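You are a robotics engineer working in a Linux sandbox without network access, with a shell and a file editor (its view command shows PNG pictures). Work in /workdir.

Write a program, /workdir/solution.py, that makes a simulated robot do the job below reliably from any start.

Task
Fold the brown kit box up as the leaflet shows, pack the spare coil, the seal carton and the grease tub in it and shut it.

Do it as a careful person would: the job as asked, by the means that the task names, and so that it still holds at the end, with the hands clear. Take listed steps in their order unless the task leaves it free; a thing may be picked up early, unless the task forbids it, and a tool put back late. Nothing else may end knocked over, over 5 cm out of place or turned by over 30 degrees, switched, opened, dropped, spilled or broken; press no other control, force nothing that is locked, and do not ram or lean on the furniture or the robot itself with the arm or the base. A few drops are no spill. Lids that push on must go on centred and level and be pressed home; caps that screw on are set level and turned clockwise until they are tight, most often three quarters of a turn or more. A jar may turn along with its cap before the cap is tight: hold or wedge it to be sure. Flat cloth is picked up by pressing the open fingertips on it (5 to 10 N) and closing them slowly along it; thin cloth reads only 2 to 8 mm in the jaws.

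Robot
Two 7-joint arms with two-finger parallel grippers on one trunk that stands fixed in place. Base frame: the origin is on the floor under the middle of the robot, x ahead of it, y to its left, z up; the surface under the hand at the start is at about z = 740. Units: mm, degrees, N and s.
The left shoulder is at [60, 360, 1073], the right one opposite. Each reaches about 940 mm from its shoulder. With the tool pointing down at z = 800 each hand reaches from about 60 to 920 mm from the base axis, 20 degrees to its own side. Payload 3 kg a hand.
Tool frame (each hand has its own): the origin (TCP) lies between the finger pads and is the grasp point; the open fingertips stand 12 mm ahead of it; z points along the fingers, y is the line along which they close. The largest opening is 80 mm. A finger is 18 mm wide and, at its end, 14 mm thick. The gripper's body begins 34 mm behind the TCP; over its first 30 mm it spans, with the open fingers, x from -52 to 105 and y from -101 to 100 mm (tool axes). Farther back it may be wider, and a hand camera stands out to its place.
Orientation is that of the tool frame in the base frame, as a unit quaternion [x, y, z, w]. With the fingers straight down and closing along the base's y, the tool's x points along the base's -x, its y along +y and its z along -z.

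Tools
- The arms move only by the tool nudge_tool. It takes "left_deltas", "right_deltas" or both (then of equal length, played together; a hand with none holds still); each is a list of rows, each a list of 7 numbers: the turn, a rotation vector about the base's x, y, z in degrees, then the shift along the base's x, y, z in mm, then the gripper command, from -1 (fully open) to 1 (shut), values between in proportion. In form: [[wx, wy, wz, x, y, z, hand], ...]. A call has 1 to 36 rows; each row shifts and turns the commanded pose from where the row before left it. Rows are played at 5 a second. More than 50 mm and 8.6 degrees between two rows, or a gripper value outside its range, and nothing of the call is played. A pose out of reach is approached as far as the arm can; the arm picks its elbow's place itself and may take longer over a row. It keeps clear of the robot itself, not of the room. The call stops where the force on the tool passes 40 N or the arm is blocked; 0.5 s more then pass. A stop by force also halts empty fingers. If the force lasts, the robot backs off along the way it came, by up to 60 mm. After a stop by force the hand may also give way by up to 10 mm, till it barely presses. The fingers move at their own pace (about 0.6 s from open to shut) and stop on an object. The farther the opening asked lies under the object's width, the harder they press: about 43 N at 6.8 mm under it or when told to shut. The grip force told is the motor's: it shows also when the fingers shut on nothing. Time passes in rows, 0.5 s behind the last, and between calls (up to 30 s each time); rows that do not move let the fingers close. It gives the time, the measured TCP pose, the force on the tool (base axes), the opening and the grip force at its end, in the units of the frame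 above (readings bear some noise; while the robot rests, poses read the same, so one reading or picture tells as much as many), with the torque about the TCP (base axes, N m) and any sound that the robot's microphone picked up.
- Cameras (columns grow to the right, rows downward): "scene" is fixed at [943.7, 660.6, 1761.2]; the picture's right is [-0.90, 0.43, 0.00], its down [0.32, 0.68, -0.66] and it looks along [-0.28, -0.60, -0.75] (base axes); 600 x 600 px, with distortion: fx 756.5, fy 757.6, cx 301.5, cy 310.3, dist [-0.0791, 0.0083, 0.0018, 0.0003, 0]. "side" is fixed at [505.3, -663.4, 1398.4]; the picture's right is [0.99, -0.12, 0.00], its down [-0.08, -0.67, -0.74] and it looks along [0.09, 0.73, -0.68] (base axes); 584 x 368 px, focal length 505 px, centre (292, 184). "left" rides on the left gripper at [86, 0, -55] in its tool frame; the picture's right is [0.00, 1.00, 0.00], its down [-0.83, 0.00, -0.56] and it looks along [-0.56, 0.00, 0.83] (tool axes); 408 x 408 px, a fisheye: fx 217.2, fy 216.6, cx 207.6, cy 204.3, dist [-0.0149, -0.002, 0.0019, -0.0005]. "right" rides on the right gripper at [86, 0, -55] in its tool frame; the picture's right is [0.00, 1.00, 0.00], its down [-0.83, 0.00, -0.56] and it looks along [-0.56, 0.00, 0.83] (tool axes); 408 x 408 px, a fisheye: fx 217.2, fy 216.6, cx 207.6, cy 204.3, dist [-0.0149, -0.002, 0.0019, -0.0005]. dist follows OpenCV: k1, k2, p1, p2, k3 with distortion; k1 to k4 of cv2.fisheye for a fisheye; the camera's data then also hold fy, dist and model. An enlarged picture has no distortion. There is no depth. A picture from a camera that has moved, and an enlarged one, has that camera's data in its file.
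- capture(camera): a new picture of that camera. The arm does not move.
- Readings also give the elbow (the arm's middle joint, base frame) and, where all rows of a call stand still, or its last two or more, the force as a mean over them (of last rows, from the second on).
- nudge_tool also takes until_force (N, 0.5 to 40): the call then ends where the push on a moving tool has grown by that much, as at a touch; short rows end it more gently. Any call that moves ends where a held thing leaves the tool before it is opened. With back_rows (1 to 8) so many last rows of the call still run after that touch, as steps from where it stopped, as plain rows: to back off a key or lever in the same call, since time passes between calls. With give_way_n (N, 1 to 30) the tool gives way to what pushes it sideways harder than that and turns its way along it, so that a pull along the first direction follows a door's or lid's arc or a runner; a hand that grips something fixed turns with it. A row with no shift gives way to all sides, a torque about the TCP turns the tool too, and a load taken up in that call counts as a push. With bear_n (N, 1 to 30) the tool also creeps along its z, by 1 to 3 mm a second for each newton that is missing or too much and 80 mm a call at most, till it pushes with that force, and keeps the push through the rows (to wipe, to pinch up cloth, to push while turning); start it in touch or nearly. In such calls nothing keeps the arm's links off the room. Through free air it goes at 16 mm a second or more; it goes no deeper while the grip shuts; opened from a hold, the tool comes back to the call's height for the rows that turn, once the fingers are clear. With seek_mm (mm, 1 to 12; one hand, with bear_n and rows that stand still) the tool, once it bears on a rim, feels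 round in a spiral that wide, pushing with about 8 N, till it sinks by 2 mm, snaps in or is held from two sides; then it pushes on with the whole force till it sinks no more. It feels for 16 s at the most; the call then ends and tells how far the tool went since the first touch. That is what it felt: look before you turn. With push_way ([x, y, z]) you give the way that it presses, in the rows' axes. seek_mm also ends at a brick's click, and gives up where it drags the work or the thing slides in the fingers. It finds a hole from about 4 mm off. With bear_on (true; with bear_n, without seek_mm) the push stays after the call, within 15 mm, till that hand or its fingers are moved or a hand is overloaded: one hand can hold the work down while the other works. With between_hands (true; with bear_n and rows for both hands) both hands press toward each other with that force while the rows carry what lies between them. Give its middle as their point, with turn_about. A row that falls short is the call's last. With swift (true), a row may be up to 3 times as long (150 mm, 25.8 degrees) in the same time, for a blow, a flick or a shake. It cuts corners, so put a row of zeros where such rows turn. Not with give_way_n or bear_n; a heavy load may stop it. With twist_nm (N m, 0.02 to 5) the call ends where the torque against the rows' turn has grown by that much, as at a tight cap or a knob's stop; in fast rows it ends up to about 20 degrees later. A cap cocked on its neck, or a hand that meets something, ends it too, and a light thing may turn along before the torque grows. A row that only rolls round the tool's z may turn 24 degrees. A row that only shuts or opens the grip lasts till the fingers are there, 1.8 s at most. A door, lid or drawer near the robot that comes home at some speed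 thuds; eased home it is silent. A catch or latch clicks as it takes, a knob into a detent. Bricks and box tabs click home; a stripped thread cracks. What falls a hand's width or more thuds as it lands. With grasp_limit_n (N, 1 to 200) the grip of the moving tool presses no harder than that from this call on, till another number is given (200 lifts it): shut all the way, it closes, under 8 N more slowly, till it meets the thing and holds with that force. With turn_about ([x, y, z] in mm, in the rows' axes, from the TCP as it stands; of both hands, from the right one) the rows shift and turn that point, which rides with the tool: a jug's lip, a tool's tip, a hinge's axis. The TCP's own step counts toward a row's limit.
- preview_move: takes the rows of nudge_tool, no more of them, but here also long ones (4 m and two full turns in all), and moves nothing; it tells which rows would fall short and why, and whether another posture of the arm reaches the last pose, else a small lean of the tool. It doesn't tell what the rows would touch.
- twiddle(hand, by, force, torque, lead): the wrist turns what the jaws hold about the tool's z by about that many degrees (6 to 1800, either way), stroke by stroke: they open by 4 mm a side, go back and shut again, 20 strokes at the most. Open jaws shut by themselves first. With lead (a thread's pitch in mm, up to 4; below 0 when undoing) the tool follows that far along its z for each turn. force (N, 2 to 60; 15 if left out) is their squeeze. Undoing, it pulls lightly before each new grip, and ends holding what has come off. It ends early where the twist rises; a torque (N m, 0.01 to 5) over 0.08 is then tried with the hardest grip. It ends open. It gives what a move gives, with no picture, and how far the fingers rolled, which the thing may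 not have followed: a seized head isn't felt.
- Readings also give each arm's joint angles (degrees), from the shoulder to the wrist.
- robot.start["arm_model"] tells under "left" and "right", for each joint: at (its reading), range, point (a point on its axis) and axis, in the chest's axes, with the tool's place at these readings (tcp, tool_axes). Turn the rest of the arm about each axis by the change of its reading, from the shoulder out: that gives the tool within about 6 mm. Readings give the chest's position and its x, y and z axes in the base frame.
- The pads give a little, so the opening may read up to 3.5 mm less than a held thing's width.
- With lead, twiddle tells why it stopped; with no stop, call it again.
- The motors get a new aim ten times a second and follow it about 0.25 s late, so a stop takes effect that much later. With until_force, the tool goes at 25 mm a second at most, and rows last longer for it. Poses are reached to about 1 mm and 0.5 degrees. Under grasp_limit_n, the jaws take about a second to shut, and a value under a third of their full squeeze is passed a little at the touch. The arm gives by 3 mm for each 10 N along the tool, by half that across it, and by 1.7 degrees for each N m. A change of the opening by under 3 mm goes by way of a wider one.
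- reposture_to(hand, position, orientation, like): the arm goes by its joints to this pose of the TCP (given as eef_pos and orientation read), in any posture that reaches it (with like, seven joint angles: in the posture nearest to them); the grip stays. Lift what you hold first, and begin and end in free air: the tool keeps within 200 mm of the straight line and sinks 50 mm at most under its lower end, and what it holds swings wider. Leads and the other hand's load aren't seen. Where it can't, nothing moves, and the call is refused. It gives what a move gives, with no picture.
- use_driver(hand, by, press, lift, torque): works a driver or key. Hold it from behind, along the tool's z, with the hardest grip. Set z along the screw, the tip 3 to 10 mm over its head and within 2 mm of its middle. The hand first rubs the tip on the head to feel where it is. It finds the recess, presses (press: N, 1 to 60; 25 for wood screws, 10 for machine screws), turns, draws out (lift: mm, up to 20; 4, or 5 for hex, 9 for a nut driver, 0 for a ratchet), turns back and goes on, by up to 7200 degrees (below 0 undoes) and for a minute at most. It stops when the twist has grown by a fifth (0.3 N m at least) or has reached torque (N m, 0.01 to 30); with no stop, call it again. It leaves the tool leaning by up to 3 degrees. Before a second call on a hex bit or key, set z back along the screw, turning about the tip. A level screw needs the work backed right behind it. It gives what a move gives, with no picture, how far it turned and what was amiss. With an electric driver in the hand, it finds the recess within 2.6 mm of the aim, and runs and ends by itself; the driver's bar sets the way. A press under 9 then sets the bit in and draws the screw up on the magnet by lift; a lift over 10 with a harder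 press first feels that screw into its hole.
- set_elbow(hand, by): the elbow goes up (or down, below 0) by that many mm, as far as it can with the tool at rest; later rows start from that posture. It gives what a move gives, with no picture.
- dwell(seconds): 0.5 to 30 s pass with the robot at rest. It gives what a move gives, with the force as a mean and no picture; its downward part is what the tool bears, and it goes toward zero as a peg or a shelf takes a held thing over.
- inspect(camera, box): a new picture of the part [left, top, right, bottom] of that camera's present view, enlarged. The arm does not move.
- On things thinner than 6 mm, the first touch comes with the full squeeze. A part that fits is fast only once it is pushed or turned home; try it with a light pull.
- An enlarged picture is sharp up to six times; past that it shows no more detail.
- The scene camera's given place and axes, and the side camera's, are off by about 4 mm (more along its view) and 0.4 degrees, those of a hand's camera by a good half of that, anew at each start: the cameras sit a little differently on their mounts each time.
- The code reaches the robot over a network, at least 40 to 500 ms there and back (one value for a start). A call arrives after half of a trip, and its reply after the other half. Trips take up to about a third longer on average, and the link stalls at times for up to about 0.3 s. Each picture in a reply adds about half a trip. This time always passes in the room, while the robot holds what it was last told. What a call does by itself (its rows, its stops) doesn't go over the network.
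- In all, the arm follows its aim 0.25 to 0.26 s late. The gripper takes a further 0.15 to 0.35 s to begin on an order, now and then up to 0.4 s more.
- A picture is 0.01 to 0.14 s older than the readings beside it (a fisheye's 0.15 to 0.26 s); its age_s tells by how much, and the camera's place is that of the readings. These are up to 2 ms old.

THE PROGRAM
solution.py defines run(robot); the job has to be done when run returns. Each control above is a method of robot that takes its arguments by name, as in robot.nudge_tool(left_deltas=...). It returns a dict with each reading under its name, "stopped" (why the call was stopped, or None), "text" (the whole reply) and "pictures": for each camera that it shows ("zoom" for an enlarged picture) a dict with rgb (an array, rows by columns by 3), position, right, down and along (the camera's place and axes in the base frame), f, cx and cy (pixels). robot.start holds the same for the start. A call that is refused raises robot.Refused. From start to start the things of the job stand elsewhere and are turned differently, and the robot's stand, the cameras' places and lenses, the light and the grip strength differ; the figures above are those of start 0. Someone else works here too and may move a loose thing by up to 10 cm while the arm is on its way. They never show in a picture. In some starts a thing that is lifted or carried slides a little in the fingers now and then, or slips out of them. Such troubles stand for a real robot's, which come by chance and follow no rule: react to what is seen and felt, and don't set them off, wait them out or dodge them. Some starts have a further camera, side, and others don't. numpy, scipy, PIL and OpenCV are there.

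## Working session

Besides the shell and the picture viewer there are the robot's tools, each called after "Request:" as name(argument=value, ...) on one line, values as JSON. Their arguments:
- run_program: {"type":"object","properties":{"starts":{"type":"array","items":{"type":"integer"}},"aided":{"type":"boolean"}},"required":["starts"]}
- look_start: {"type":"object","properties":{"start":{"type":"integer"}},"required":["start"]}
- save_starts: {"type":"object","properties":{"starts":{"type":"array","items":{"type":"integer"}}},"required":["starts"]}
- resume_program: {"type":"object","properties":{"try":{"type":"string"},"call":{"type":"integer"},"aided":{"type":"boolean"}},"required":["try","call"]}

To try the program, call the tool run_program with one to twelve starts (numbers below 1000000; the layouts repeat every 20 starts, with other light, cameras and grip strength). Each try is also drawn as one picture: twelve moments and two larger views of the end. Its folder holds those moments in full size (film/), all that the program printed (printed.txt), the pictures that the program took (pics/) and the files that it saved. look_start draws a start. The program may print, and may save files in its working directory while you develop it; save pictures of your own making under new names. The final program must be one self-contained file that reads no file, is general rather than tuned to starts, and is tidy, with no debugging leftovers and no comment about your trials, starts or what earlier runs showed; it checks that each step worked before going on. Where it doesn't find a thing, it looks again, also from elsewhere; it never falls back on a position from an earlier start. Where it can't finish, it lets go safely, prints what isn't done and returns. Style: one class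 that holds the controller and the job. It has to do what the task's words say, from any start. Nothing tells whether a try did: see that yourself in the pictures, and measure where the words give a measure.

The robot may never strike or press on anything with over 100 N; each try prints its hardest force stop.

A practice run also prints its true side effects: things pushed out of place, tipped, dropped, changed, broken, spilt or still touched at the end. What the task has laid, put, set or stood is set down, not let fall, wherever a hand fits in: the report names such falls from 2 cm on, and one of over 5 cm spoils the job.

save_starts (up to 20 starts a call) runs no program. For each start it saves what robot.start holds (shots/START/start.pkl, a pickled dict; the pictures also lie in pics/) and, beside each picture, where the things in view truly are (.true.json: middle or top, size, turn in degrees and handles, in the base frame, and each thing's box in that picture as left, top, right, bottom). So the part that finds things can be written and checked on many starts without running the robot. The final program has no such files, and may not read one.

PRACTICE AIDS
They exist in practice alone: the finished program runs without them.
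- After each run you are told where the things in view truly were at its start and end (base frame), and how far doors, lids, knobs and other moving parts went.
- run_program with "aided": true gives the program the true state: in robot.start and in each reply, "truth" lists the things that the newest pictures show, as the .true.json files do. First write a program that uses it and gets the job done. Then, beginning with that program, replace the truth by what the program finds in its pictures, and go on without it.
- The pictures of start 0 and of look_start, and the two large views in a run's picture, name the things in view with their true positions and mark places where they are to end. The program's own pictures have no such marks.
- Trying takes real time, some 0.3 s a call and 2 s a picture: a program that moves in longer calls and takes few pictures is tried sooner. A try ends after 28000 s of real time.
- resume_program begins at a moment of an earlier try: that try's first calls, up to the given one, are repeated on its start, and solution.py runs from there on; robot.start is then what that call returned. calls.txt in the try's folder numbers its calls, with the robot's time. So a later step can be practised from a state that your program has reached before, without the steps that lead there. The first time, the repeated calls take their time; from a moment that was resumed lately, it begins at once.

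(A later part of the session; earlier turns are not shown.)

```bash
cd /workdir && md5sum solution.py dev/final_062.py && wc -l solution.py && ls runs | tail -20 && python3 -c "import ast;ast.parse(open('solution.py').read())"
```

```text
ce14c2b41ce2b05600042b27895a8a03  solution.py
ce14c2b41ce2b05600042b27895a8a03  dev/final_062.py
1341 solution.py
060_start381
060_start383
060_start384
060_start386
060_start389
060_start390
060_start395
060_start397
061_start400
061_start401
061_start403
061_start405
061_start407
061_start409
061_start411
061_start412
061_start413
061_start415
061_start417
061_start418
```

```bash
cd /workdir && sed -n 1,420p solution.py
```

```text
"""Folds the kit box as its leaflet shows, packs the coil, the carton and the tub, and shuts it.

Hand poses are (position, rotation, opening) in the box frame: its origin lies on the table under
the middle of the box's floor, u points to the lid, v to the left and z up. Units: mm, degrees, N.
"""
from collections import Counter
from contextlib import suppress
from functools import partial

import cv2
import numpy as np
from scipy.spatial.transform import Rotation

TABLE_Z = 740.0
HANDS = ('left', 'right')
SIDE = {'left': 1, 'right': -1}
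OTHER = {'left': 'right', 'right': 'left'}
U, V, Z = np.eye(3)
DOWN = np.diag([-1.0, 1.0, -1.0])
TIP = (0, 0, 12)            # middle of the fingertips, in the tool frame
HALF = 1.4                  # half the thickness of the card
CARD_WARMTH = .22           # by how much log(red / blue) of the card exceeds that of the table
SHADE_WARMTH = .09          # by how much it grows in shade, as log(green) falls by one
WING, FLAP = 94, 60         # the angles at which wings and flap are to rest before the lid is shut
GRID = np.mgrid[60:1100:4., -600:560:4.].transpose(1, 2, 0)
COIL, CARTON, TUB = 'spare coil', 'seal carton', 'grease tub'
SIZE = {COIL: (44, 36, 28), CARTON: (60, 40, 26), TUB: (44, 44, 27)}
PLACE = {COIL: (32, 36), CARTON: (-24, 0), TUB: (32, -32)}
FOOTPRINT = {COIL: (26, 18), CARTON: (20, 30), TUB: (22, 22)}     # half extents along u and v when packed
ENDS = {'back': 1, 'front': -1}
EAR_PUSH = {'back': 156, 'front': 150}      # how far an ear is pushed at first
EAR_LEAST = {'back': 80, 'front': 72}       # an ear that rests short of this jams the wall behind it
FRONT = ('front wall', 'wall top', 'inner wall')
HINGED = ('floor', 'back wall', 'lid', 'flap')      # these still swing once the tray is locked


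def cos(angle):
    return np.cos(np.radians(angle))


def sin(angle):
    return np.sin(np.radians(angle))


def wrap(angle, period=360):
    return (angle + period / 2) % period - period / 2


def turn(axis, angle):
    return Rotation.from_rotvec(np.radians(angle) * np.asarray(axis, float)).as_matrix()


def level(angle):
    """Unit vector in the table's plane."""
    return cos(angle) * U + sin(angle) * V


def steep(angle):
    """Unit vector that rises by this angle from u."""
    return cos(angle) * U + sin(angle) * Z


def posture(camera, lean=0, way=0):
    """Fingers down, the camera toward one direction and the hand leaning toward another."""
    return turn(np.cross(Z, level(way)), lean) @ turn(Z, camera + 180) @ DOWN


def pose(point, rotation, opening=0, on=TIP):
    """The pose that puts the tool's point `on` at `point`."""
    return np.asarray(point, float) - rotation @ np.asarray(on, float), rotation, opening


def foremost(rotation, way, width=13):
    """The point of the fingertips that lies farthest along a direction."""
    x, y, _ = np.clip(6 * rotation.T @ way, -1, 1)
    return 9 * x, width * y, 12


def standing(point, rotation, opening=0):
    """The pose whose lowest fingertip corner is at the height of `point`."""
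    rise = 9 * abs(rotation[2, 0]) + (opening / 2 + 13) * abs(rotation[2, 1])
    return pose(point + rise * Z, rotation, opening)


def reared(hand_pose, angle):
    """A pose carried along with the tray as it tips up about the crease of the back wall."""
    position, rotation, opening = hand_pose
    hinge, tip = 69 * U + HALF * Z, turn(V, angle)
    return hinge + tip @ (position - hinge), tip @ rotation, opening


def mirrored(*corners):
    return [*corners, *((u, -v) for u, v in corners[::-1])]


def blank_panels():
    """For each panel: the panel it hangs on, the way it leads from their crease, and its flat outline,
    whose first corner lies on that crease. Floor and back wall both rise from the table."""
    panels = {
        'floor': (None, 180, mirrored((69, 81.5), (-69, 81.5))),
        'front wall': ('floor', 180, mirrored((-69, 83), (-112.5, 83))),
        'wall top': ('front wall', 180, mirrored((-112.5, 79), (-118.6, 79))),
        'inner wall': ('wall top', 180, mirrored((-118.6, 79), (-160.3, 76), (-160.3, 63), (-162.7, 60),
                                                 (-162.7, 30), (-160.3, 27))),
        'back wall': (None, 0, mirrored((69, 82), (112.5, 82))),
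        'lid': ('back wall', 0, mirrored((112.5, 77.5), (240.5, 77.5))),
        'flap': ('lid', 0, mirrored((240.5, 74.5), (275.2, 60.3)))}
    for hand, side in SIDE.items():
        for part, parent, way, outline in (
                ('side', 'floor', 90, [(-66, 81.5), (-66, 125), (66, 125), (66, 81.5)]),
                ('front ear', hand + ' side', 180,
                 [(-66, 85.5), (-121.5, 85.5), (-121.5, 113), (-101, 123.5), (-66, 123.5)]),
                ('back ear', hand + ' side', 0, [(66, 85.5), (116.5, 85.5), (116.5, 113), (97, 123), (66, 123)]),
                ('wing', 'lid', 90, [(118, 77.5), (128, 94), (142, 105.5), (158, 112.5), (220, 112.3), (234, 77.5)])):
            panels[f'{hand} {part}'] = parent, way * side, [(u, v * side) for u, v in outline]
    return panels


def rim_points():
    """Points along the edges of each panel. Each comes four times: in place, moved along its edge,
    moved out of its panel, and moved to the card's face."""
    rims = {}
    for name, (_, _, outline) in PANELS.items():
        corners = np.c_[outline, np.full(len(outline), HALF)]
        rims[name] = []
        for first, second in zip(corners, np.roll(corners, -1, axis=0)):
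            length = np.linalg.norm(second - first)
            along, count = (second - first) / length, 1 + int(length / 5)
            out = np.cross(along, Z) * np.sign(np.cross(along, Z) @ (first - corners.mean(axis=0)))
            rims[name] += [first + (k + .5) / count * length * along + [0 * Z, along, out, HALF * Z]
                           for k in range(count)]
    return {name: np.array(points) for name, points in rims.items()}


PANELS = blank_panels()
RIMS = rim_points()
PARTS = {name: np.repeat(list(RIMS), list(map(len, RIMS.values()))) == name for name in PANELS}


def folded(shape):
    """The rim points in the base frame. A shape holds the floor's x, y and yaw, then the folds."""
    frames = {None: (turn(Z, shape[2]), np.r_[shape[:2], TABLE_Z])}
    for (name, (parent, way, outline)), angle in zip(PANELS.items(), shape[3:]):
        (axes, origin), crease = frames[parent], np.r_[outline[0], HALF]
        bend = turn(level(way - 90), angle)
        frames[name] = axes @ bend, origin + axes @ (crease - bend @ crease)
    return np.concatenate([RIMS[name] @ frames[name][0].T + frames[name][1] for name in PANELS])


def project(view, points, mount):
    """Pixels of points in a hand's fisheye picture; mount is the camera's shift and turn off its given place."""
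    axes = np.array([view['right'], view['down'], view['along']]).T
    seen = ((points - view['position']) @ axes - mount[:3]) @ turn(mount[3:], 1)
    aside = np.hypot(seen[..., 0], seen[..., 1]) + 1e-9
    angle = np.arctan2(aside, seen[..., 2])
    scale = angle * np.polyval([*view['dist'][::-1], 1], angle ** 2) / aside
    return seen[..., :2] * scale[..., None] * (view['f'], view['fy']) + (view['cx'] - .5, view['cy'] - .5)


def sample(image, pixels):
    """The image's values at a two-dimensional array of pixels; NaN where there is no picture."""
    return cv2.remap(image, pixels.astype(np.float32), None, cv2.INTER_LINEAR, borderValue=np.nan)


def disc(size):
    return cv2.getStructuringElement(cv2.MORPH_ELLIPSE, (size, size))


def is_yellow(warmth, tint):
    return (warmth > .55) & (tint > .27 * warmth)


def is_blue(warmth, tint):
    """Deep blue, or pale blue beside it, as where a lamp glares."""
    deep = np.uint8((warmth < -.5) & (tint < .12))
    return (warmth < -.3) & (cv2.dilate(cv2.erode(deep, disc(3)), disc(35)) > 0)


# How each thing looks: the mean height of its coloured faces, and a test of their warmth and tint.
COLOURS = {COIL: (19, is_yellow),
           CARTON: (19, is_blue),
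           TUB: (27, lambda warmth, tint: (tint > .15) & (warmth < -.1))}
UPTURNED_TUB = 18, lambda warmth, tint: (warmth < -.06) & (warmth > -.45)


def silhouette(size, pixels):
    """The mask that the panels fill, given the pixels of their rim points."""
    mask = np.zeros(size, np.uint8)
    for part in PARTS.values():
        cv2.fillPoly(mask, [np.int32(16 * pixels[part])], 1, shift=4)
    return mask



class KitBoxJob:
    """The controller and the job. A blocked move raises InterruptedError; giving up, RuntimeError."""

    def __init__(self, robot):
        self.robot = robot
        self.reading = robot.start
        self.clicks = 0
        self.aim = {}
        self.opening = {hand: 80 for hand in HANDS}
        self.things = {}
        self.set_frame((500, 0), 0)
        self.fold = dict.fromkeys(PANELS, 0.0)
        self.unsure = set()
        self.pushes = {}
        self.mount = {hand: np.zeros(6) for hand in HANDS}
        self.table_colour = {}
        self.limits = {}
        self.carrier = None
        self.pressed = False
        self.tries = Counter()
        for hand in HANDS:
            self.take_aim(hand)

    # ---------------------------------------------------------------- moving the hands

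    def set_frame(self, middle, yaw):
        """Notes where the box lies, and with it the things that are packed."""
        packed = {thing: self.in_box(thing) for thing in self.things if self.is_packed(thing)}
        self.origin = np.array([middle[0], middle[1], TABLE_Z])
        self.yaw = wrap(yaw)
        self.axes = turn(Z, yaw)
        self.things.update({thing: self.origin[:2] + self.axes[:2, :2] @ spot for thing, spot in packed.items()})

    def local(self, hand_pose):
        """A pose in the base frame, told in the box frame."""
        position, rotation, opening = hand_pose
        return self.axes.T @ (position - self.origin), self.axes.T @ rotation, opening

    def measured(self, hand):
        return (np.array(self.reading[hand + '_eef_pos']),
                Rotation.from_quat(self.reading[hand + '_orientation']).as_matrix())

    def where(self, hand, on=TIP):
        position, rotation, _ = self.local((*self.measured(hand), 0))
        return position + rotation @ np.asarray(on, float)

    def force(self, hand):
        return self.axes.T @ self.reading[hand + '_force']

    def width(self, hand):
        return self.reading[hand + '_gripper_width']

    def shifted(self, hand, shift=(0, 0, 0), opening=None):
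        position, rotation, was = self.local((*self.aim[hand], self.opening[hand]))
        return position + shift, rotation, was if opening is None else opening

    def take_aim(self, hand, trust=1.0):
        """Draws the remembered aim toward the measured pose, allowing for the arm's give."""
        position, rotation = self.measured(hand)
        load = rotation.T @ self.reading[hand + '_force']
        loaded = np.linalg.norm(load) > 2.5
        if trust == 1:
            self.aim[hand] = position - loaded * rotation @ (load * [.15, .15, .3]), rotation
        elif not loaded:
            old_position, old_rotation = self.aim[hand]
            twist = Rotation.from_matrix(rotation @ old_rotation.T).as_rotvec()
            self.aim[hand] = (old_position + trust * (position - old_position),
                              Rotation.from_rotvec(trust * twist).as_matrix() @ old_rotation)

    def move(self, goals, step=40, swing=8, still=0, **options):
        """Leads each hand through its poses. False tells that a touch ended the move early."""
        goals = {hand: goal if isinstance(goal, list) else [goal] for hand, goal in goals.items()}
        rows = {hand: [] for hand in goals}
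        aim = dict(self.aim)
        for k in range(max(map(len, goals.values()))):
            legs, count = {}, 1
            for hand, poses in goals.items():
                position, rotation, self.opening[hand] = poses[min(k, len(poses) - 1)]
                position, rotation = self.origin + self.axes @ position, self.axes @ rotation
                twist = np.degrees(Rotation.from_matrix(rotation @ aim[hand][1].T).as_rotvec())
                shift = position - aim[hand][0]
                legs[hand], aim[hand] = np.r_[twist, shift], (position, rotation)
                count = max(count, int(np.ceil(max(np.linalg.norm(twist) / swing,
                                                   np.linalg.norm(shift) / step))))
            for hand, leg in legs.items():
                rows[hand] += [[*(leg / count).tolist(), float(1 - self.opening[hand] / 40)]] * count
        for own in rows.values():
            own += [[0] * 6 + own[-1][6:]] * still
        for first in range(0, len(own), 36):
            self.reading = self.robot.nudge_tool(
                **{hand + '_deltas': rows[hand][first:first + 36] for hand in goals}, **options)
            text, stop = self.reading['text'], self.reading['stopped'] or ''
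            self.clicks += sum(line.count('click') for line in text.splitlines() if 'heard' in line)
            if stop or 'out of reach' in text:
                for hand in goals:
                    self.take_aim(hand)
                if 'as was asked' in stop or 'held thing' in stop:
                    return False
                raise InterruptedError(stop or 'out of reach')
        for hand in goals:
            self.aim[hand] = aim[hand]
            lengths = [length for length in np.linalg.norm(np.array(rows[hand])[:, 3:6], axis=1) if length]
            slack = 7 + .35 * np.linalg.norm(self.force(hand)) + .15 * sum(lengths[-1:])
            if np.linalg.norm(aim[hand][0] - self.measured(hand)[0]) > slack:
                self.take_aim(hand)
                raise InterruptedError('a hand falls short')
            if lengths:
                self.take_aim(hand, .6 if len(lengths) > 1 and max(lengths[-3:]) < 2.6 else .2)
        return True

    def go(self, hand, poses, **options):
        return self.move({hand: poses}, **options)

    def grip(self, hand, opening, still=4, **options):
        return self.go(hand, self.shifted(hand, opening=opening), still=still, **options)

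    def wait(self, seconds):
        self.reading = self.robot.dwell(seconds=seconds)

    def wrist(self, hand, rotation):
        """Splits a rotation into a lean and a yaw that lies within the wrist's range."""
        rotation = self.axes @ rotation
        axis = np.cross(Z, -rotation[:, 2])
        size = np.linalg.norm(axis)
        lean = axis / (size + 1e-12) * np.arctan2(size, -rotation[2, 2])
        x, y, _ = Rotation.from_rotvec(-lean).apply(rotation[:, 0])
        middle = -57 * SIDE[hand]
        return lean, middle + wrap(np.degrees(np.arctan2(y, x)) + 180 - middle)

    def route(self, hand, goal, height):
        """Poses that lead up to a height and across, to above the goal."""
        start = self.shifted(hand)
        (lean0, yaw0), (lean1, yaw1) = self.wrist(hand, start[1]), self.wrist(hand, goal[1])
        first, last = (np.r_[end[0][:2], max(height, end[0][2])] for end in (start, goal))
        poses = [(first, *start[1:])] if start[0][2] < height - 1 else []
        count = 1 + int(max(abs(yaw1 - yaw0) / 7.5, np.linalg.norm(last - first) / 42,
                            np.degrees(np.linalg.norm(lean1 - lean0)) / 3))
        for k in np.linspace(0, 1, count + 1)[1:]:
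            lean = Rotation.from_rotvec(lean0 + k * (lean1 - lean0)).as_matrix()
            rotation = self.axes.T @ lean @ turn(Z, yaw0 + k * (yaw1 - yaw0)) @ DOWN
            poses.append((first + k * (last - first), rotation, goal[2]))
        return poses

    def travel(self, goals, height=110, **options):
        """Goes across at a height, and down to the goal only when the fingers are at their opening."""
        self.move({hand: self.route(hand, goal, height) for hand, goal in goals.items()},
                  step=45, swing=8.5, **options)
        for hand, (_, _, opening) in goals.items():
            if hand != self.carrier and abs(self.width(hand) - opening) > 3:
                self.grip(hand, opening, 6, grasp_limit_n=200)
        if any(position[2] < height for position, _, _ in goals.values()):
            self.move(goals, step=25, **options)

    def rise(self, hand, height=100):
        """Lifts a hand straight up, gently at first."""
        rest = max(18, height - self.shifted(hand)[0][2])
        self.go(hand, [self.shifted(hand, k * Z) for k in (2, 4, 7, 11, 18, rest)])

    def park(self, *hands):
        self.travel({hand: self.local(pose((450, 330 * SIDE[hand], TABLE_Z + 210),
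                                           posture(90 * SIDE[hand]), 80)) for hand in hands}, 190)

    def creep(self, hand, way, force, most, gain=.16):
        """Pushes in small steps till the force is there; tells whether it came."""
        self.grip(hand, None, 1)
        while most > 0:
            felt = -self.force(hand) @ way
            if felt > .88 * force:
                return True
            step = np.clip((force - felt) * gain, .3, 2)
            self.go(hand, self.shifted(hand, step * way), step=.55, still=2)
            most -= step
        return False

    def skim(self, hand):
        """Brings the fingertips to just above the table, without touching it."""
        for _ in range(6):
            gap = self.where(hand)[2] - 9 * abs(self.measured(hand)[1][2, 0])
            if .8 < gap < 1.5:
                return
            self.go(hand, self.shifted(hand, .85 * (1.15 - gap) * Z), step=.8, still=2)

    def bear(self, hands, force):
        """Lowers hands that stand just above the card till each presses on it with this force."""
        for _ in range(9):
            missing = {hand: force - self.force(hand)[2] for hand in hands}
            if max(map(abs, missing.values())) < 2:
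                break
            self.move({hand: self.shifted(hand, -np.clip(.33 * missing[hand], -2, 4) * Z) for hand in hands},
                      step=1.5, still=2)
        if any(self.force(hand)[2] < force / 2 or self.where(hand)[2] > 12 for hand in hands):
            raise InterruptedError('a hand does not rest on the card')

    def hold_down(self, hand, spot, rotation, opening, force=22):
        """Sets the fingertips on the card and leaves them pressing there."""
        self.travel({hand: standing(np.r_[spot, 12], rotation, opening)}, 100)
        self.go(hand, standing(np.r_[spot, 4], rotation, opening), step=2, still=2)
        self.bear([hand], force)

    def pinch(self, hand, least, most, force=200):
        """Shuts the fingers on something of a known thickness."""
        self.grip(hand, 0, 5, grasp_limit_n=force)
        for _ in range(10):
            if self.width(hand) < most:
                break
            self.grip(hand, 0, 10)
        if not least < self.width(hand) < most:
            raise InterruptedError('the fingers do not hold what they should')

    def touch_down(self, hand):
        """Lowers a hand till it, or the thing in it, meets something; tells the height of its fingertips."""
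        self.go(hand, self.shifted(hand, (-2 - self.where(hand)[2]) * Z), step=3, until_force=3)
        return self.where(hand)[2]

    def let_go(self, hand):
        self.grip(hand, min(80, self.width(hand) + 10))
        self.carrier = None

    def release(self, hand, height):
        """Lets go and lifts the hand if it is low."""
        if hand == self.carrier:
            self.touch_down(hand)
            self.let_go(hand)
        if self.opening[hand] == 0 and self.width(hand) > 1.5:
            self.grip(hand, min(80, self.width(hand) + 20))
            self.go(hand, self.shifted(hand, -50 * self.shifted(hand)[1][:, 2]), step=8)
```

Request:
run_program(starts=[420,421,422,423,424,425,426,427,428,429,430,431], aided=false)

```text
start 420: the program ran to its end; ended at 1447 s after 741 calls; force stops 0; side effects: none; picture: runs/062_start420/film.png
truly, at the start (base frame, mm): brown kit box middle [551.0, -33.0, 741.0], turned -101.0 degrees; spare coil middle [527.0, 181.0, 754.0], turned 120.0 degrees; brown kit box inside top [553.0, -34.0, 743.0], turned -101.0 degrees; seal carton middle [693.0, 196.0, 753.0], turned 73.0 degrees; grease tub middle [635.0, -268.0, 754.0], turned 151.0 degrees; brown kit box left front ear middle [481.0, 86.0, 741.0], turned to -0.0 degrees (shut 90.0, open 0.0); brown kit box left side middle [572.0, 68.0, 741.0], turned to 0.0 degrees (shut 90.0, open 0.0); brown kit box right back ear middle [619.0, -152.0, 741.0], turned to 0.0 degrees (shut 90.0, open 0.0); brown kit box right lid wing middle [708.0, -160.0, 741.0], turned to 0.0 degrees (shut 90.0, open 0.0); brown kit box right side middle [530.0, -134.0, 741.0], turned to 0.0 degrees (shut 90.0, open 0.0); brown kit box left back ear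 middle [660.0, 50.0, 741.0], turned to 0.0 degrees (shut 90.0, open 0.0); brown kit box front wall middle [462.0, -15.0, 741.0], turned to -0.0 degrees (shut 90.0, open 0.0); brown kit box wall top middle [438.0, -10.0, 741.0], turned to -0.0 degrees (shut 90.0, open 0.0); brown kit box inner wall middle [414.0, -5.0, 741.0], turned to 0.0 degrees (shut 90.0, open 0.0); locating ring middle [538.0, 402.0, 745.0], turned 90.0 degrees; sprue bush middle [628.0, 407.0, 761.0], turned -90.0 degrees
truly, at the end (base frame, mm): brown kit box middle [451.0, -6.0, 741.0], turned -90.0 degrees; spare coil middle [489.0, 28.0, 757.0], turned -89.0 degrees; brown kit box inside top [453.0, -6.0, 743.0], turned -90.0 degrees; seal carton middle [426.0, -13.0, 756.0], turned 91.0 degrees; brown kit box right lid wing middle [455.0, -82.0, 768.0], turned to 93.6 degrees (shut 90.0, open 0.0); brown kit box right side middle [451.0, -88.0, 763.0], turned to 89.2 degrees (shut 90.0, open 0.0); brown kit box right back ear middle [517.0, -64.0, 763.0], turned to 89.4 degrees (shut 90.0, open 0.0); brown kit box lid middle [458.0, -6.0, 784.0], turned to 93.6 degrees (shut 90.0, open 0.0); brown kit box right front ear middle [385.0, -61.0, 763.0], turned to 89.5 degrees (shut 90.0, open 0.0); brown kit box back wall middle [521.0, -7.0, 763.0], turned to 87.1 degrees (shut 90.0, open 0.0); brown kit box wall top middle [385.0, -6.0, 785.0], turned to 85.1 degrees (shut 90.0, open 0.0); brown kit box lid flap middle [393.0, -6.0, 766.0], turned to 85.9 degrees (shut 90.0, open 0.0); brown kit box inner wall middle [389.0, -6.0, 764.0], turned to 93.9 degrees (shut 90.0, open 0.0); brown kit box front wall middle [382.0, -6.0, 763.0], turned to 89.3 degrees (shut 90.0, open 0.0);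 locating ring middle [538.0, 402.0, 745.0], turned 90.0 degrees; brown kit box left back ear middle [517.0, 51.0, 763.0], turned to 89.3 degrees (shut 90.0, open 0.0)
truly, parts that move: brown kit box left front ear turns from 90 (shut) to 0 (open) degrees: -0 at the start, -52.8 to 145.4 on the way, 89.5 at the end; brown kit box left side turns from 90 (shut) to 0 (open) degrees: 0 at the start, 0 to 152.8 on the way, 89.6 at the end; brown kit box right back ear turns from 90 (shut) to 0 (open) degrees: 0 at the start, -56.4 to 152.3 on the way, 89.4 at the end; brown kit box right lid wing turns from 90 (shut) to 0 (open) degrees: 0 at the start, 0 to 160.7 on the way, 93.6 at the end; brown kit box right side turns from 90 (shut) to 0 (open) degrees: 0 at the start, 0 to 153.9 on the way, 89.2 at the end; brown kit box left back ear turns from 90 (shut) to 0 (open) degrees: 0 at the start, -52.7 to 152.8 on the way, 89.3 at the end; brown kit box front wall turns from 90 (shut) to 0 (open) degrees: -0 at the start, -0.1 to 90.8 on the way, 89.3 at the end; brown kit box wall top turns from 90 (shut) to 0 (open) degrees: -0 at the start, -0.4 to 97.9 on the way, 85.1 at the end
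The box is folded, packed and shut.

start 421: the program ran to its end; ended at 1505 s after 629 calls; force stops 0; side effects: none; picture: runs/062_start421/film.png
truly, at the start (base frame, mm): brown kit box middle [390.0, -89.0, 741.0], turned -114.0 degrees; spare coil middle [427.0, 167.0, 754.0], turned -111.0 degrees; brown kit box inside top [391.0, -90.0, 743.0], turned -114.0 degrees; seal carton middle [531.0, 97.0, 753.0], turned -155.0 degrees; grease tub middle [425.0, -312.0, 754.0], turned 148.0 degrees; brown kit box right lid wing middle [514.0, -248.0, 741.0], turned to 0.0 degrees (shut 90.0, open 0.0); brown kit box right back ear middle [429.0, -220.0, 741.0], turned to 0.0 degrees (shut 90.0, open 0.0); brown kit box lid middle [550.0, -162.0, 741.0], turned to -0.0 degrees (shut 90.0, open 0.0); brown kit box back wall middle [472.0, -126.0, 741.0], turned to -0.0 degrees (shut 90.0, open 0.0); lifting eye middle [588.0, 257.0, 773.0], turned -90.0 degrees; brown kit box right side middle [347.0, -183.0, 741.0], turned to 0.0 degrees (shut 90.0, open 0.0); brown kit box lid flap middle [624.0, -195.0, 741.0], turned to 0.0 degrees (shut 90.0, open 0.0); sprue bush middle [528.0, 257.0, 761.0], turned -90.0 degrees; return spring middle [588.0, 317.0, 769.0], turned -90.0 degrees; brown kit box left lid wing middle [591.0, -78.0, 741.0], turned to 0.0 degrees (shut 90.0, open 0.0); guide pillar middle [528.0, 317.0, 761.0], turned -90.0 degrees
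truly, at the end (base frame, mm): brown kit box middle [420.0, -64.0, 741.0], turned -91.0 degrees; spare coil middle [458.0, -28.0, 757.0], turned -91.0 degrees; brown kit box inside top [422.0, -64.0, 743.0], turned -91.0 degrees; seal carton middle [397.0, -63.0, 756.0], turned -91.0 degrees; grease tub middle [456.0, -94.0, 756.0], turned 146.0 degrees; brown kit box right lid wing middle [424.0, -139.0, 767.0], turned to 94.7 degrees (shut 90.0, open 0.0); brown kit box right side middle [419.0, -145.0, 763.0], turned to 89.3 degrees (shut 90.0, open 0.0); brown kit box right back ear middle [486.0, -122.0, 763.0], turned to 89.3 degrees (shut 90.0, open 0.0); sprue bush middle [528.0, 257.0, 761.0], turned -90.0 degrees; brown kit box lid middle [427.0, -64.0, 783.0], turned to 93.9 degrees (shut 90.0, open 0.0); brown kit box right front ear middle [354.0, -117.0, 763.0], turned to 89.5 degrees (shut 90.0, open 0.0); lifting eye middle [588.0, 257.0, 773.0], turned -90.0 degrees; brown kit box back wall middle [490.0, -64.0, 763.0], turned to 87.1 degrees (shut 90.0, open 0.0); core insert middle [438.0, 315.0, 751.0], turned -90.0 degrees; return spring middle [588.0, 317.0, 769.0], turned -90.0 degrees; locating ring middle [438.0, 252.0, 745.0], turned 90.0 degrees
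truly, parts that move: brown kit box right lid wing turns from 90 (shut) to 0 (open) degrees: 0 at the start, 0 to 162.5 on the way, 94.7 at the end; brown kit box right back ear turns from 90 (shut) to 0 (open) degrees: 0 at the start, -63.6 to 153.7 on the way, 89.3 at the end; brown kit box lid turns from 90 (shut) to 0 (open) degrees: -0 at the start, -0.2 to 93.9 on the way, 93.9 at the end; brown kit box back wall turns from 90 (shut) to 0 (open) degrees: -0 at the start, -2.7 to 90.6 on the way, 87.1 at the end; brown kit box right side turns from 90 (shut) to 0 (open) degrees: 0 at the start, 0 to 156 on the way, 89.3 at the end; brown kit box lid flap turns from 90 (shut) to 0 (open) degrees: 0 at the start, 0 to 107.1 on the way, 85.6 at the end; brown kit box left lid wing turns from 90 (shut) to 0 (open) degrees: 0 at the start, -0.1 to 160.1 on the way, 91.8 at the end; brown kit box left back ear turns from 90 (shut) to 0 (open) degrees: 0 at the start, -60.6 to 151.6 on the way, 89.3 at the end
The box is folded, packed and shut.

start 422: the program ran to its end; ended at 1622 s after 676 calls; force stops 1, the hardest at 40 N; side effects: none; picture: runs/062_start422/film.png
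truly, at the start (base frame, mm): brown kit box middle [473.0, -91.0, 741.0], turned -87.0 degrees; spare coil middle [474.0, 64.0, 754.0], turned 155.0 degrees; brown kit box inside top [475.0, -91.0, 743.0], turned -87.0 degrees; seal carton middle [621.0, 98.0, 753.0], turned 0.0 degrees; grease tub middle [370.0, -325.0, 754.0], turned 88.0 degrees; brown kit box left back ear middle [558.0, 16.0, 741.0], turned to 0.0 degrees (shut 90.0, open 0.0); lifting eye middle [588.0, 307.0, 773.0], turned -90.0 degrees; sprue bush middle [528.0, 307.0, 761.0], turned -90.0 degrees; brown kit box left lid wing middle [647.0, 11.0, 741.0], turned to 0.0 degrees (shut 90.0, open 0.0); brown kit box left side middle [468.0, 12.0, 741.0], turned to 0.0 degrees (shut 90.0, open 0.0); locating ring middle [438.0, 302.0, 745.0], turned 90.0 degrees; return spring middle [588.0, 367.0, 769.0], turned -90.0 degrees; guide pillar middle [528.0, 367.0, 761.0], turned -90.0 degrees; brown kit box back wall middle [564.0, -87.0, 741.0], turned to -0.0 degrees (shut 90.0, open 0.0); brown kit box left front ear middle [375.0, 7.0, 741.0], turned to -0.0 degrees (shut 90.0, open 0.0); pin holder middle [558.0, 367.0, 754.0], turned -90.0 degrees
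truly, at the end (base frame, mm): brown kit box middle [424.0, -15.0, 741.0], turned -91.0 degrees; spare coil middle [461.0, 21.0, 757.0], turned -91.0 degrees; brown kit box inside top [426.0, -15.0, 743.0], turned -91.0 degrees; seal carton middle [401.0, -13.0, 756.0], turned -92.0 degrees; grease tub middle [457.0, -47.0, 756.0], turned 86.0 degrees; brown kit box right lid wing middle [427.0, -90.0, 767.0], turned to 96.6 degrees (shut 90.0, open 0.0); brown kit box right side middle [422.0, -97.0, 763.0], turned to 89.3 degrees (shut 90.0, open 0.0); brown kit box right back ear middle [489.0, -74.0, 763.0], turned to 89.3 degrees (shut 90.0, open 0.0); sprue bush middle [528.0, 307.0, 761.0], turned -90.0 degrees; brown kit box lid middle [431.0, -15.0, 783.0], turned to 93.8 degrees (shut 90.0, open 0.0); brown kit box right front ear middle [357.0, -68.0, 763.0], turned to 89.5 degrees (shut 90.0, open 0.0); lifting eye middle [588.0, 307.0, 773.0], turned -90.0 degrees; brown kit box back wall middle [494.0, -17.0, 763.0], turned to 87.1 degrees (shut 90.0, open 0.0); locating ring middle [438.0, 302.0, 745.0], turned 90.0 degrees; brown kit box wall top middle [358.0, -13.0, 785.0], turned to 84.6 degrees (shut 90.0, open 0.0); core insert middle [438.0, 365.0, 751.0], turned -90.0 degrees
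truly, parts that move: brown kit box left back ear turns from 90 (shut) to 0 (open) degrees: 0 at the start, -55.7 to 148.1 on the way, 89.3 at the end; brown kit box left lid wing turns from 90 (shut) to 0 (open) degrees: 0 at the start, -0.1 to 159 on the way, 91.1 at the end; brown kit box left side turns from 90 (shut) to 0 (open) degrees: 0 at the start, 0 to 153.6 on the way, 89.8 at the end; brown kit box back wall turns from 90 (shut) to 0 (open) degrees: -0 at the start, -3 to 90.6 on the way, 87.1 at the end; brown kit box left front ear turns from 90 (shut) to 0 (open) degrees: -0 at the start, -55.7 to 149.2 on the way, 89.5 at the end; brown kit box right side turns from 90 (shut) to 0 (open) degrees: 0 at the start, 0 to 155.9 on the way, 89.3 at the end; brown kit box right back ear turns from 90 (shut) to 0 (open) degrees: 0 at the start, -63.2 to 152.1 on the way, 89.3 at the end; brown kit box right front ear turns from 90 (shut) to 0 (open) degrees: -0 at the start, -63.3 to 145.7 on the way, 89.5 at the end
The box is folded, packed and shut.

start 423: the program ran to its end; ended at 1300 s after 594 calls; force stops 0; side effects: none; picture: runs/062_start423/film.png
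truly, at the start (base frame, mm): brown kit box middle [412.0, -26.0, 741.0], turned -23.0 degrees; spare coil middle [663.0, 336.0, 754.0], turned 160.0 degrees; brown kit box inside top [413.0, -24.0, 743.0], turned -23.0 degrees; seal carton middle [359.0, 291.0, 753.0], turned 37.0 degrees; grease tub middle [562.0, -177.0, 754.0], turned 168.0 degrees; sprue bush middle [528.0, 407.0, 761.0], turned -90.0 degrees; lifting eye middle [588.0, 407.0, 773.0], turned -90.0 degrees; locating ring middle [438.0, 402.0, 745.0], turned 90.0 degrees; guide pillar middle [528.0, 467.0, 761.0], turned -90.0 degrees; brown kit box right front ear middle [471.0, -151.0, 741.0], turned to -0.0 degrees (shut 90.0, open 0.0); brown kit box right side middle [507.0, -66.0, 741.0], turned to 0.0 degrees (shut 90.0, open 0.0); return spring middle [588.0, 467.0, 769.0], turned -90.0 degrees; brown kit box lid flap middle [511.0, 212.0, 741.0], turned to 0.0 degrees (shut 90.0, open 0.0); pin holder middle [558.0, 467.0, 754.0], turned -90.0 degrees; core insert middle [438.0, 465.0, 751.0], turned -90.0 degrees; brown kit box right back ear middle [542.0, 18.0, 741.0], turned to 0.0 degrees (shut 90.0, open 0.0)
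truly, at the end (base frame, mm): brown kit box middle [422.0, 3.0, 741.0], turned -90.0 degrees; spare coil middle [453.0, 41.0, 757.0], turned -109.0 degrees; brown kit box inside top [424.0, 3.0, 743.0], turned -90.0 degrees; seal carton middle [393.0, 6.0, 756.0], turned 90.0 degrees; grease tub middle [456.0, -28.0, 756.0], turned 78.0 degrees; brown kit box right lid wing middle [426.0, -73.0, 767.0], turned to 94.6 degrees (shut 90.0, open 0.0); brown kit box right side middle [422.0, -79.0, 763.0], turned to 89.3 degrees (shut 90.0, open 0.0); brown kit box right back ear middle [488.0, -54.0, 763.0], turned to 89.3 degrees (shut 90.0, open 0.0); brown kit box lid middle [429.0, 3.0, 784.0], turned to 93.7 degrees (shut 90.0, open 0.0); brown kit box back wall middle [492.0, 3.0, 763.0], turned to 87.1 degrees (shut 90.0, open 0.0); brown kit box wall top middle [356.0, 4.0, 785.0], turned to 85.9 degrees (shut 90.0, open 0.0); sprue bush middle [528.0, 407.0, 761.0], turned -90.0 degrees; brown kit box lid flap middle [364.0, 4.0, 766.0], turned to 85.8 degrees (shut 90.0, open 0.0); brown kit box inner wall middle [360.0, 4.0, 764.0], turned to 93.1 degrees (shut 90.0, open 0.0); lifting eye middle [588.0, 407.0, 773.0], turned -90.0 degrees; brown kit box front wall middle [353.0, 4.0, 763.0], turned to 89.3 degrees (shut 90.0, open 0.0)
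truly, parts that move: brown kit box right front ear turns from 90 (shut) to 0 (open) degrees: -0 at the start, -51.8 to 153 on the way, 89.5 at the end; brown kit box right side turns from 90 (shut) to 0 (open) degrees: 0 at the start, 0 to 152.5 on the way, 89.3 at the end; brown kit box lid flap turns from 90 (shut) to 0 (open) degrees: 0 at the start, 0 to 101.6 on the way, 85.8 at the end; brown kit box right back ear turns from 90 (shut) to 0 (open) degrees: 0 at the start, -51.7 to 152.9 on the way, 89.3 at the end; brown kit box lid turns from 90 (shut) to 0 (open) degrees: 0 at the start, -0.9 to 93.7 on the way, 93.7 at the end; brown kit box left lid wing turns from 90 (shut) to 0 (open) degrees: 0 at the start, 0 to 163.1 on the way, 91.6 at the end; brown kit box right lid wing turns from 90 (shut) to 0 (open) degrees: 0 at the start, 0 to 162.4 on the way, 94.6 at the end; brown kit box inner wall turns from 90 (shut) to 0 (open) degrees: 0 at the start, -0.4 to 108.6 on the way, 93.1 at the end
The box is folded, packed and shut.

start 424: the program ran to its end; ended at 1525 s after 665 calls; force stops 0; side effects: none; picture: runs/062_start424/film.png
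truly, at the start (base frame, mm): brown kit box middle [573.0, 26.0, 741.0], turned -104.0 degrees; spare coil middle [573.0, 183.0, 754.0], turned 147.0 degrees; brown kit box inside top [575.0, 26.0, 743.0], turned -104.0 degrees; seal carton middle [719.0, 180.0, 753.0], turned -41.0 degrees; grease tub middle [629.0, -245.0, 754.0], turned 106.0 degrees; locating ring middle [538.0, 352.0, 745.0], turned 90.0 degrees; sprue bush middle [628.0, 357.0, 761.0], turned -90.0 degrees; spacer block middle [443.0, 407.0, 757.0], turned -90.0 degrees; core insert middle [538.0, 415.0, 751.0], turned -90.0 degrees; guide pillar middle [628.0, 417.0, 761.0], turned -90.0 degrees; lifting eye middle [688.0, 357.0, 773.0], turned -90.0 degrees; brown kit box left front ear middle [508.0, 149.0, 741.0], turned to -0.0 degrees (shut 90.0, open 0.0); core insert middle [538.0, 477.0, 751.0], turned -90.0 degrees; spacer block middle [443.0, 477.0, 757.0], turned -90.0 degrees; pin holder middle [658.0, 417.0, 754.0], turned -90.0 degrees; return spring middle [688.0, 417.0, 769.0], turned -90.0 degrees
truly, at the end (base frame, mm): brown kit box middle [443.0, 1.0, 741.0], turned -89.0 degrees; spare coil middle [482.0, 38.0, 757.0], turned -90.0 degrees; brown kit box inside top [445.0, 1.0, 743.0], turned -89.0 degrees; seal carton middle [419.0, 2.0, 756.0], turned 91.0 degrees; grease tub middle [480.0, -29.0, 756.0], turned 106.0 degrees; brown kit box right lid wing middle [449.0, -75.0, 767.0], turned to 93.7 degrees (shut 90.0, open 0.0); brown kit box right side middle [444.0, -81.0, 763.0], turned to 89.3 degrees (shut 90.0, open 0.0); brown kit box right back ear middle [510.0, -56.0, 763.0], turned to 89.4 degrees (shut 90.0, open 0.0); brown kit box lid middle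 [450.0, 1.0, 783.0], turned to 94.0 degrees (shut 90.0, open 0.0); brown kit box right front ear middle [378.0, -54.0, 763.0], turned to 89.5 degrees (shut 90.0, open 0.0); brown kit box back wall middle [513.0, 2.0, 763.0], turned to 87.2 degrees (shut 90.0, open 0.0); brown kit box wall top middle [377.0, 0.0, 785.0], turned to 84.8 degrees (shut 90.0, open 0.0); locating ring middle [538.0, 352.0, 745.0], turned 90.0 degrees; brown kit box lid flap middle [386.0, 0.0, 765.0], turned to 85.6 degrees (shut 90.0, open 0.0); spacer block middle [443.0, 407.0, 757.0], turned -90.0 degrees; brown kit box inner wall middle [381.0, 0.0, 764.0], turned to 94.2 degrees (shut 90.0, open 0.0)
truly, parts that move: brown kit box left front ear turns from 90 (shut) to 0 (open) degrees: -0 at the start, -63.7 to 145.4 on the way, 89.5 at the end; brown kit box left side turns from 90 (shut) to 0 (open) degrees: 0 at the start, 0 to 156.6 on the way, 89.5 at the end; brown kit box right side turns from 90 (shut) to 0 (open) degrees: 0 at the start, 0 to 154 on the way, 89.3 at the end; brown kit box inner wall turns from 90 (shut) to 0 (open) degrees: 0 at the start, -1.5 to 108.2 on the way, 94.2 at the end; brown kit box wall top turns from 90 (shut) to 0 (open) degrees: -0 at the start, -0.2 to 98 on the way, 84.8 at the end; brown kit box right front ear turns from 90 (shut) to 0 (open) degrees: -0 at the start, -57 to 145.5 on the way, 89.5 at the end; brown kit box front wall turns from 90 (shut) to 0 (open) degrees: -0 at the start, -0.1 to 90.7 on the way, 89.3 at the end; brown kit box right back ear turns from 90 (shut) to 0 (open) degrees: 0 at the start, -56.9 to 150.9 on the way, 89.4 at the end
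The box is folded, packed and shut.

start 425: the program ran to its end; ended at 987 s after 462 calls; force stops 0; side effects: none; picture: runs/062_start425/film.png
truly, at the start (base frame, mm): brown kit box middle [458.0, -85.0, 741.0], turned -102.0 degrees; spare coil middle [360.0, 112.0, 754.0], turned 30.0 degrees; brown kit box inside top [459.0, -86.0, 743.0], turned -102.0 degrees; seal carton middle [637.0, 60.0, 753.0], turned 18.0 degrees; grease tub middle [516.0, -310.0, 754.0], turned 111.0 degrees; lifting eye middle [588.0, 257.0, 773.0], turned -90.0 degrees; brown kit box left lid wing middle [652.0, -32.0, 741.0], turned to 0.0 degrees (shut 90.0, open 0.0); sprue bush middle [528.0, 257.0, 761.0], turned -90.0 degrees; brown kit box left back ear middle [567.0, -4.0, 741.0], turned to 0.0 degrees (shut 90.0, open 0.0); return spring middle [588.0, 317.0, 769.0], turned -90.0 degrees; brown kit box right lid wing middle [613.0, -214.0, 741.0], turned to 0.0 degrees (shut 90.0, open 0.0); brown kit box right back ear middle [524.0, -205.0, 741.0], turned to 0.0 degrees (shut 90.0, open 0.0); pin holder middle [558.0, 317.0, 754.0], turned -90.0 degrees; brown kit box left side middle [479.0, 16.0, 741.0], turned to 0.0 degrees (shut 90.0, open 0.0); guide pillar middle [528.0, 317.0, 761.0], turned -90.0 degrees; return spring middle [588.0, 377.0, 769.0], turned -90.0 degrees
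truly, at the end (base frame, mm): brown kit box middle [454.0, -57.0, 742.0], turned -91.0 degrees; spare coil middle [365.0, 144.0, 754.0], turned -180.0 degrees; brown kit box inside top [455.0, -57.0, 743.0], turned -91.0 degrees; seal carton middle [635.0, 148.0, 753.0], turned -180.0 degrees; grease tub middle [516.0, -310.0, 754.0], turned 111.0 degrees; sprue bush middle [528.0, 257.0, 761.0], turned -90.0 degrees; guide pillar middle [528.0, 317.0, 761.0], turned -90.0 degrees; lifting eye middle [588.0, 257.0, 773.0], turned -90.0 degrees; core insert middle [438.0, 315.0, 751.0], turned -90.0 degrees; return spring middle [588.0, 317.0, 769.0], turned -90.0 degrees; locating ring middle [438.0, 252.0, 745.0], turned 90.0 degrees; guide pillar middle [528.0, 377.0, 761.0], turned -90.0 degrees; pin holder middle [558.0, 317.0, 754.0], turned -90.0 degrees; core insert middle [438.0, 377.0, 751.0], turned -90.0 degrees; return spring middle [588.0, 377.0, 769.0], turned -90.0 degrees; brown kit box right side middle [453.0, -139.0, 763.0], turned to 89.4 degrees (shut 90.0, open 0.0)
truly, parts that move: brown kit box left lid wing turns from 90 (shut) to 0 (open) degrees: 0 at the start, 0 to 0.4 on the way, 0.3 at the end; brown kit box left back ear turns from 90 (shut) to 0 (open) degrees: 0 at the start, -55.8 to 150.9 on the way, 84.8 at the end; brown kit box right lid wing turns from 90 (shut) to 0 (open) degrees: 0 at the start, 0 to 0.3 on the way, 0.3 at the end; brown kit box right back ear turns from 90 (shut) to 0 (open) degrees: 0 at the start, -62 to 152.7 on the way, 86.1 at the end; brown kit box left side turns from 90 (shut) to 0 (open) degrees: 0 at the start, 0 to 153.7 on the way, 88.5 at the end; brown kit box right side turns from 90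 (shut) to 0 (open) degrees: 0 at the start, 0 to 155.5 on the way, 89.4 at the end; brown kit box back wall turns from 90 (shut) to 0 (open) degrees: -0 at the start, -2.4 to 3.1 on the way, -0.1 at the end; brown kit box right front ear turns from 90 (shut) to 0 (open) degrees: -0 at the start, -62 to 149.7 on the way, 84.2 at the end
The job is not done. Could not lock the front wall, nor do what follows it: 4 tries have failed.

start 426: the program ran to its end; ended at 1202 s after 564 calls; force stops 0; side effects: none; picture: runs/062_start426/film.png
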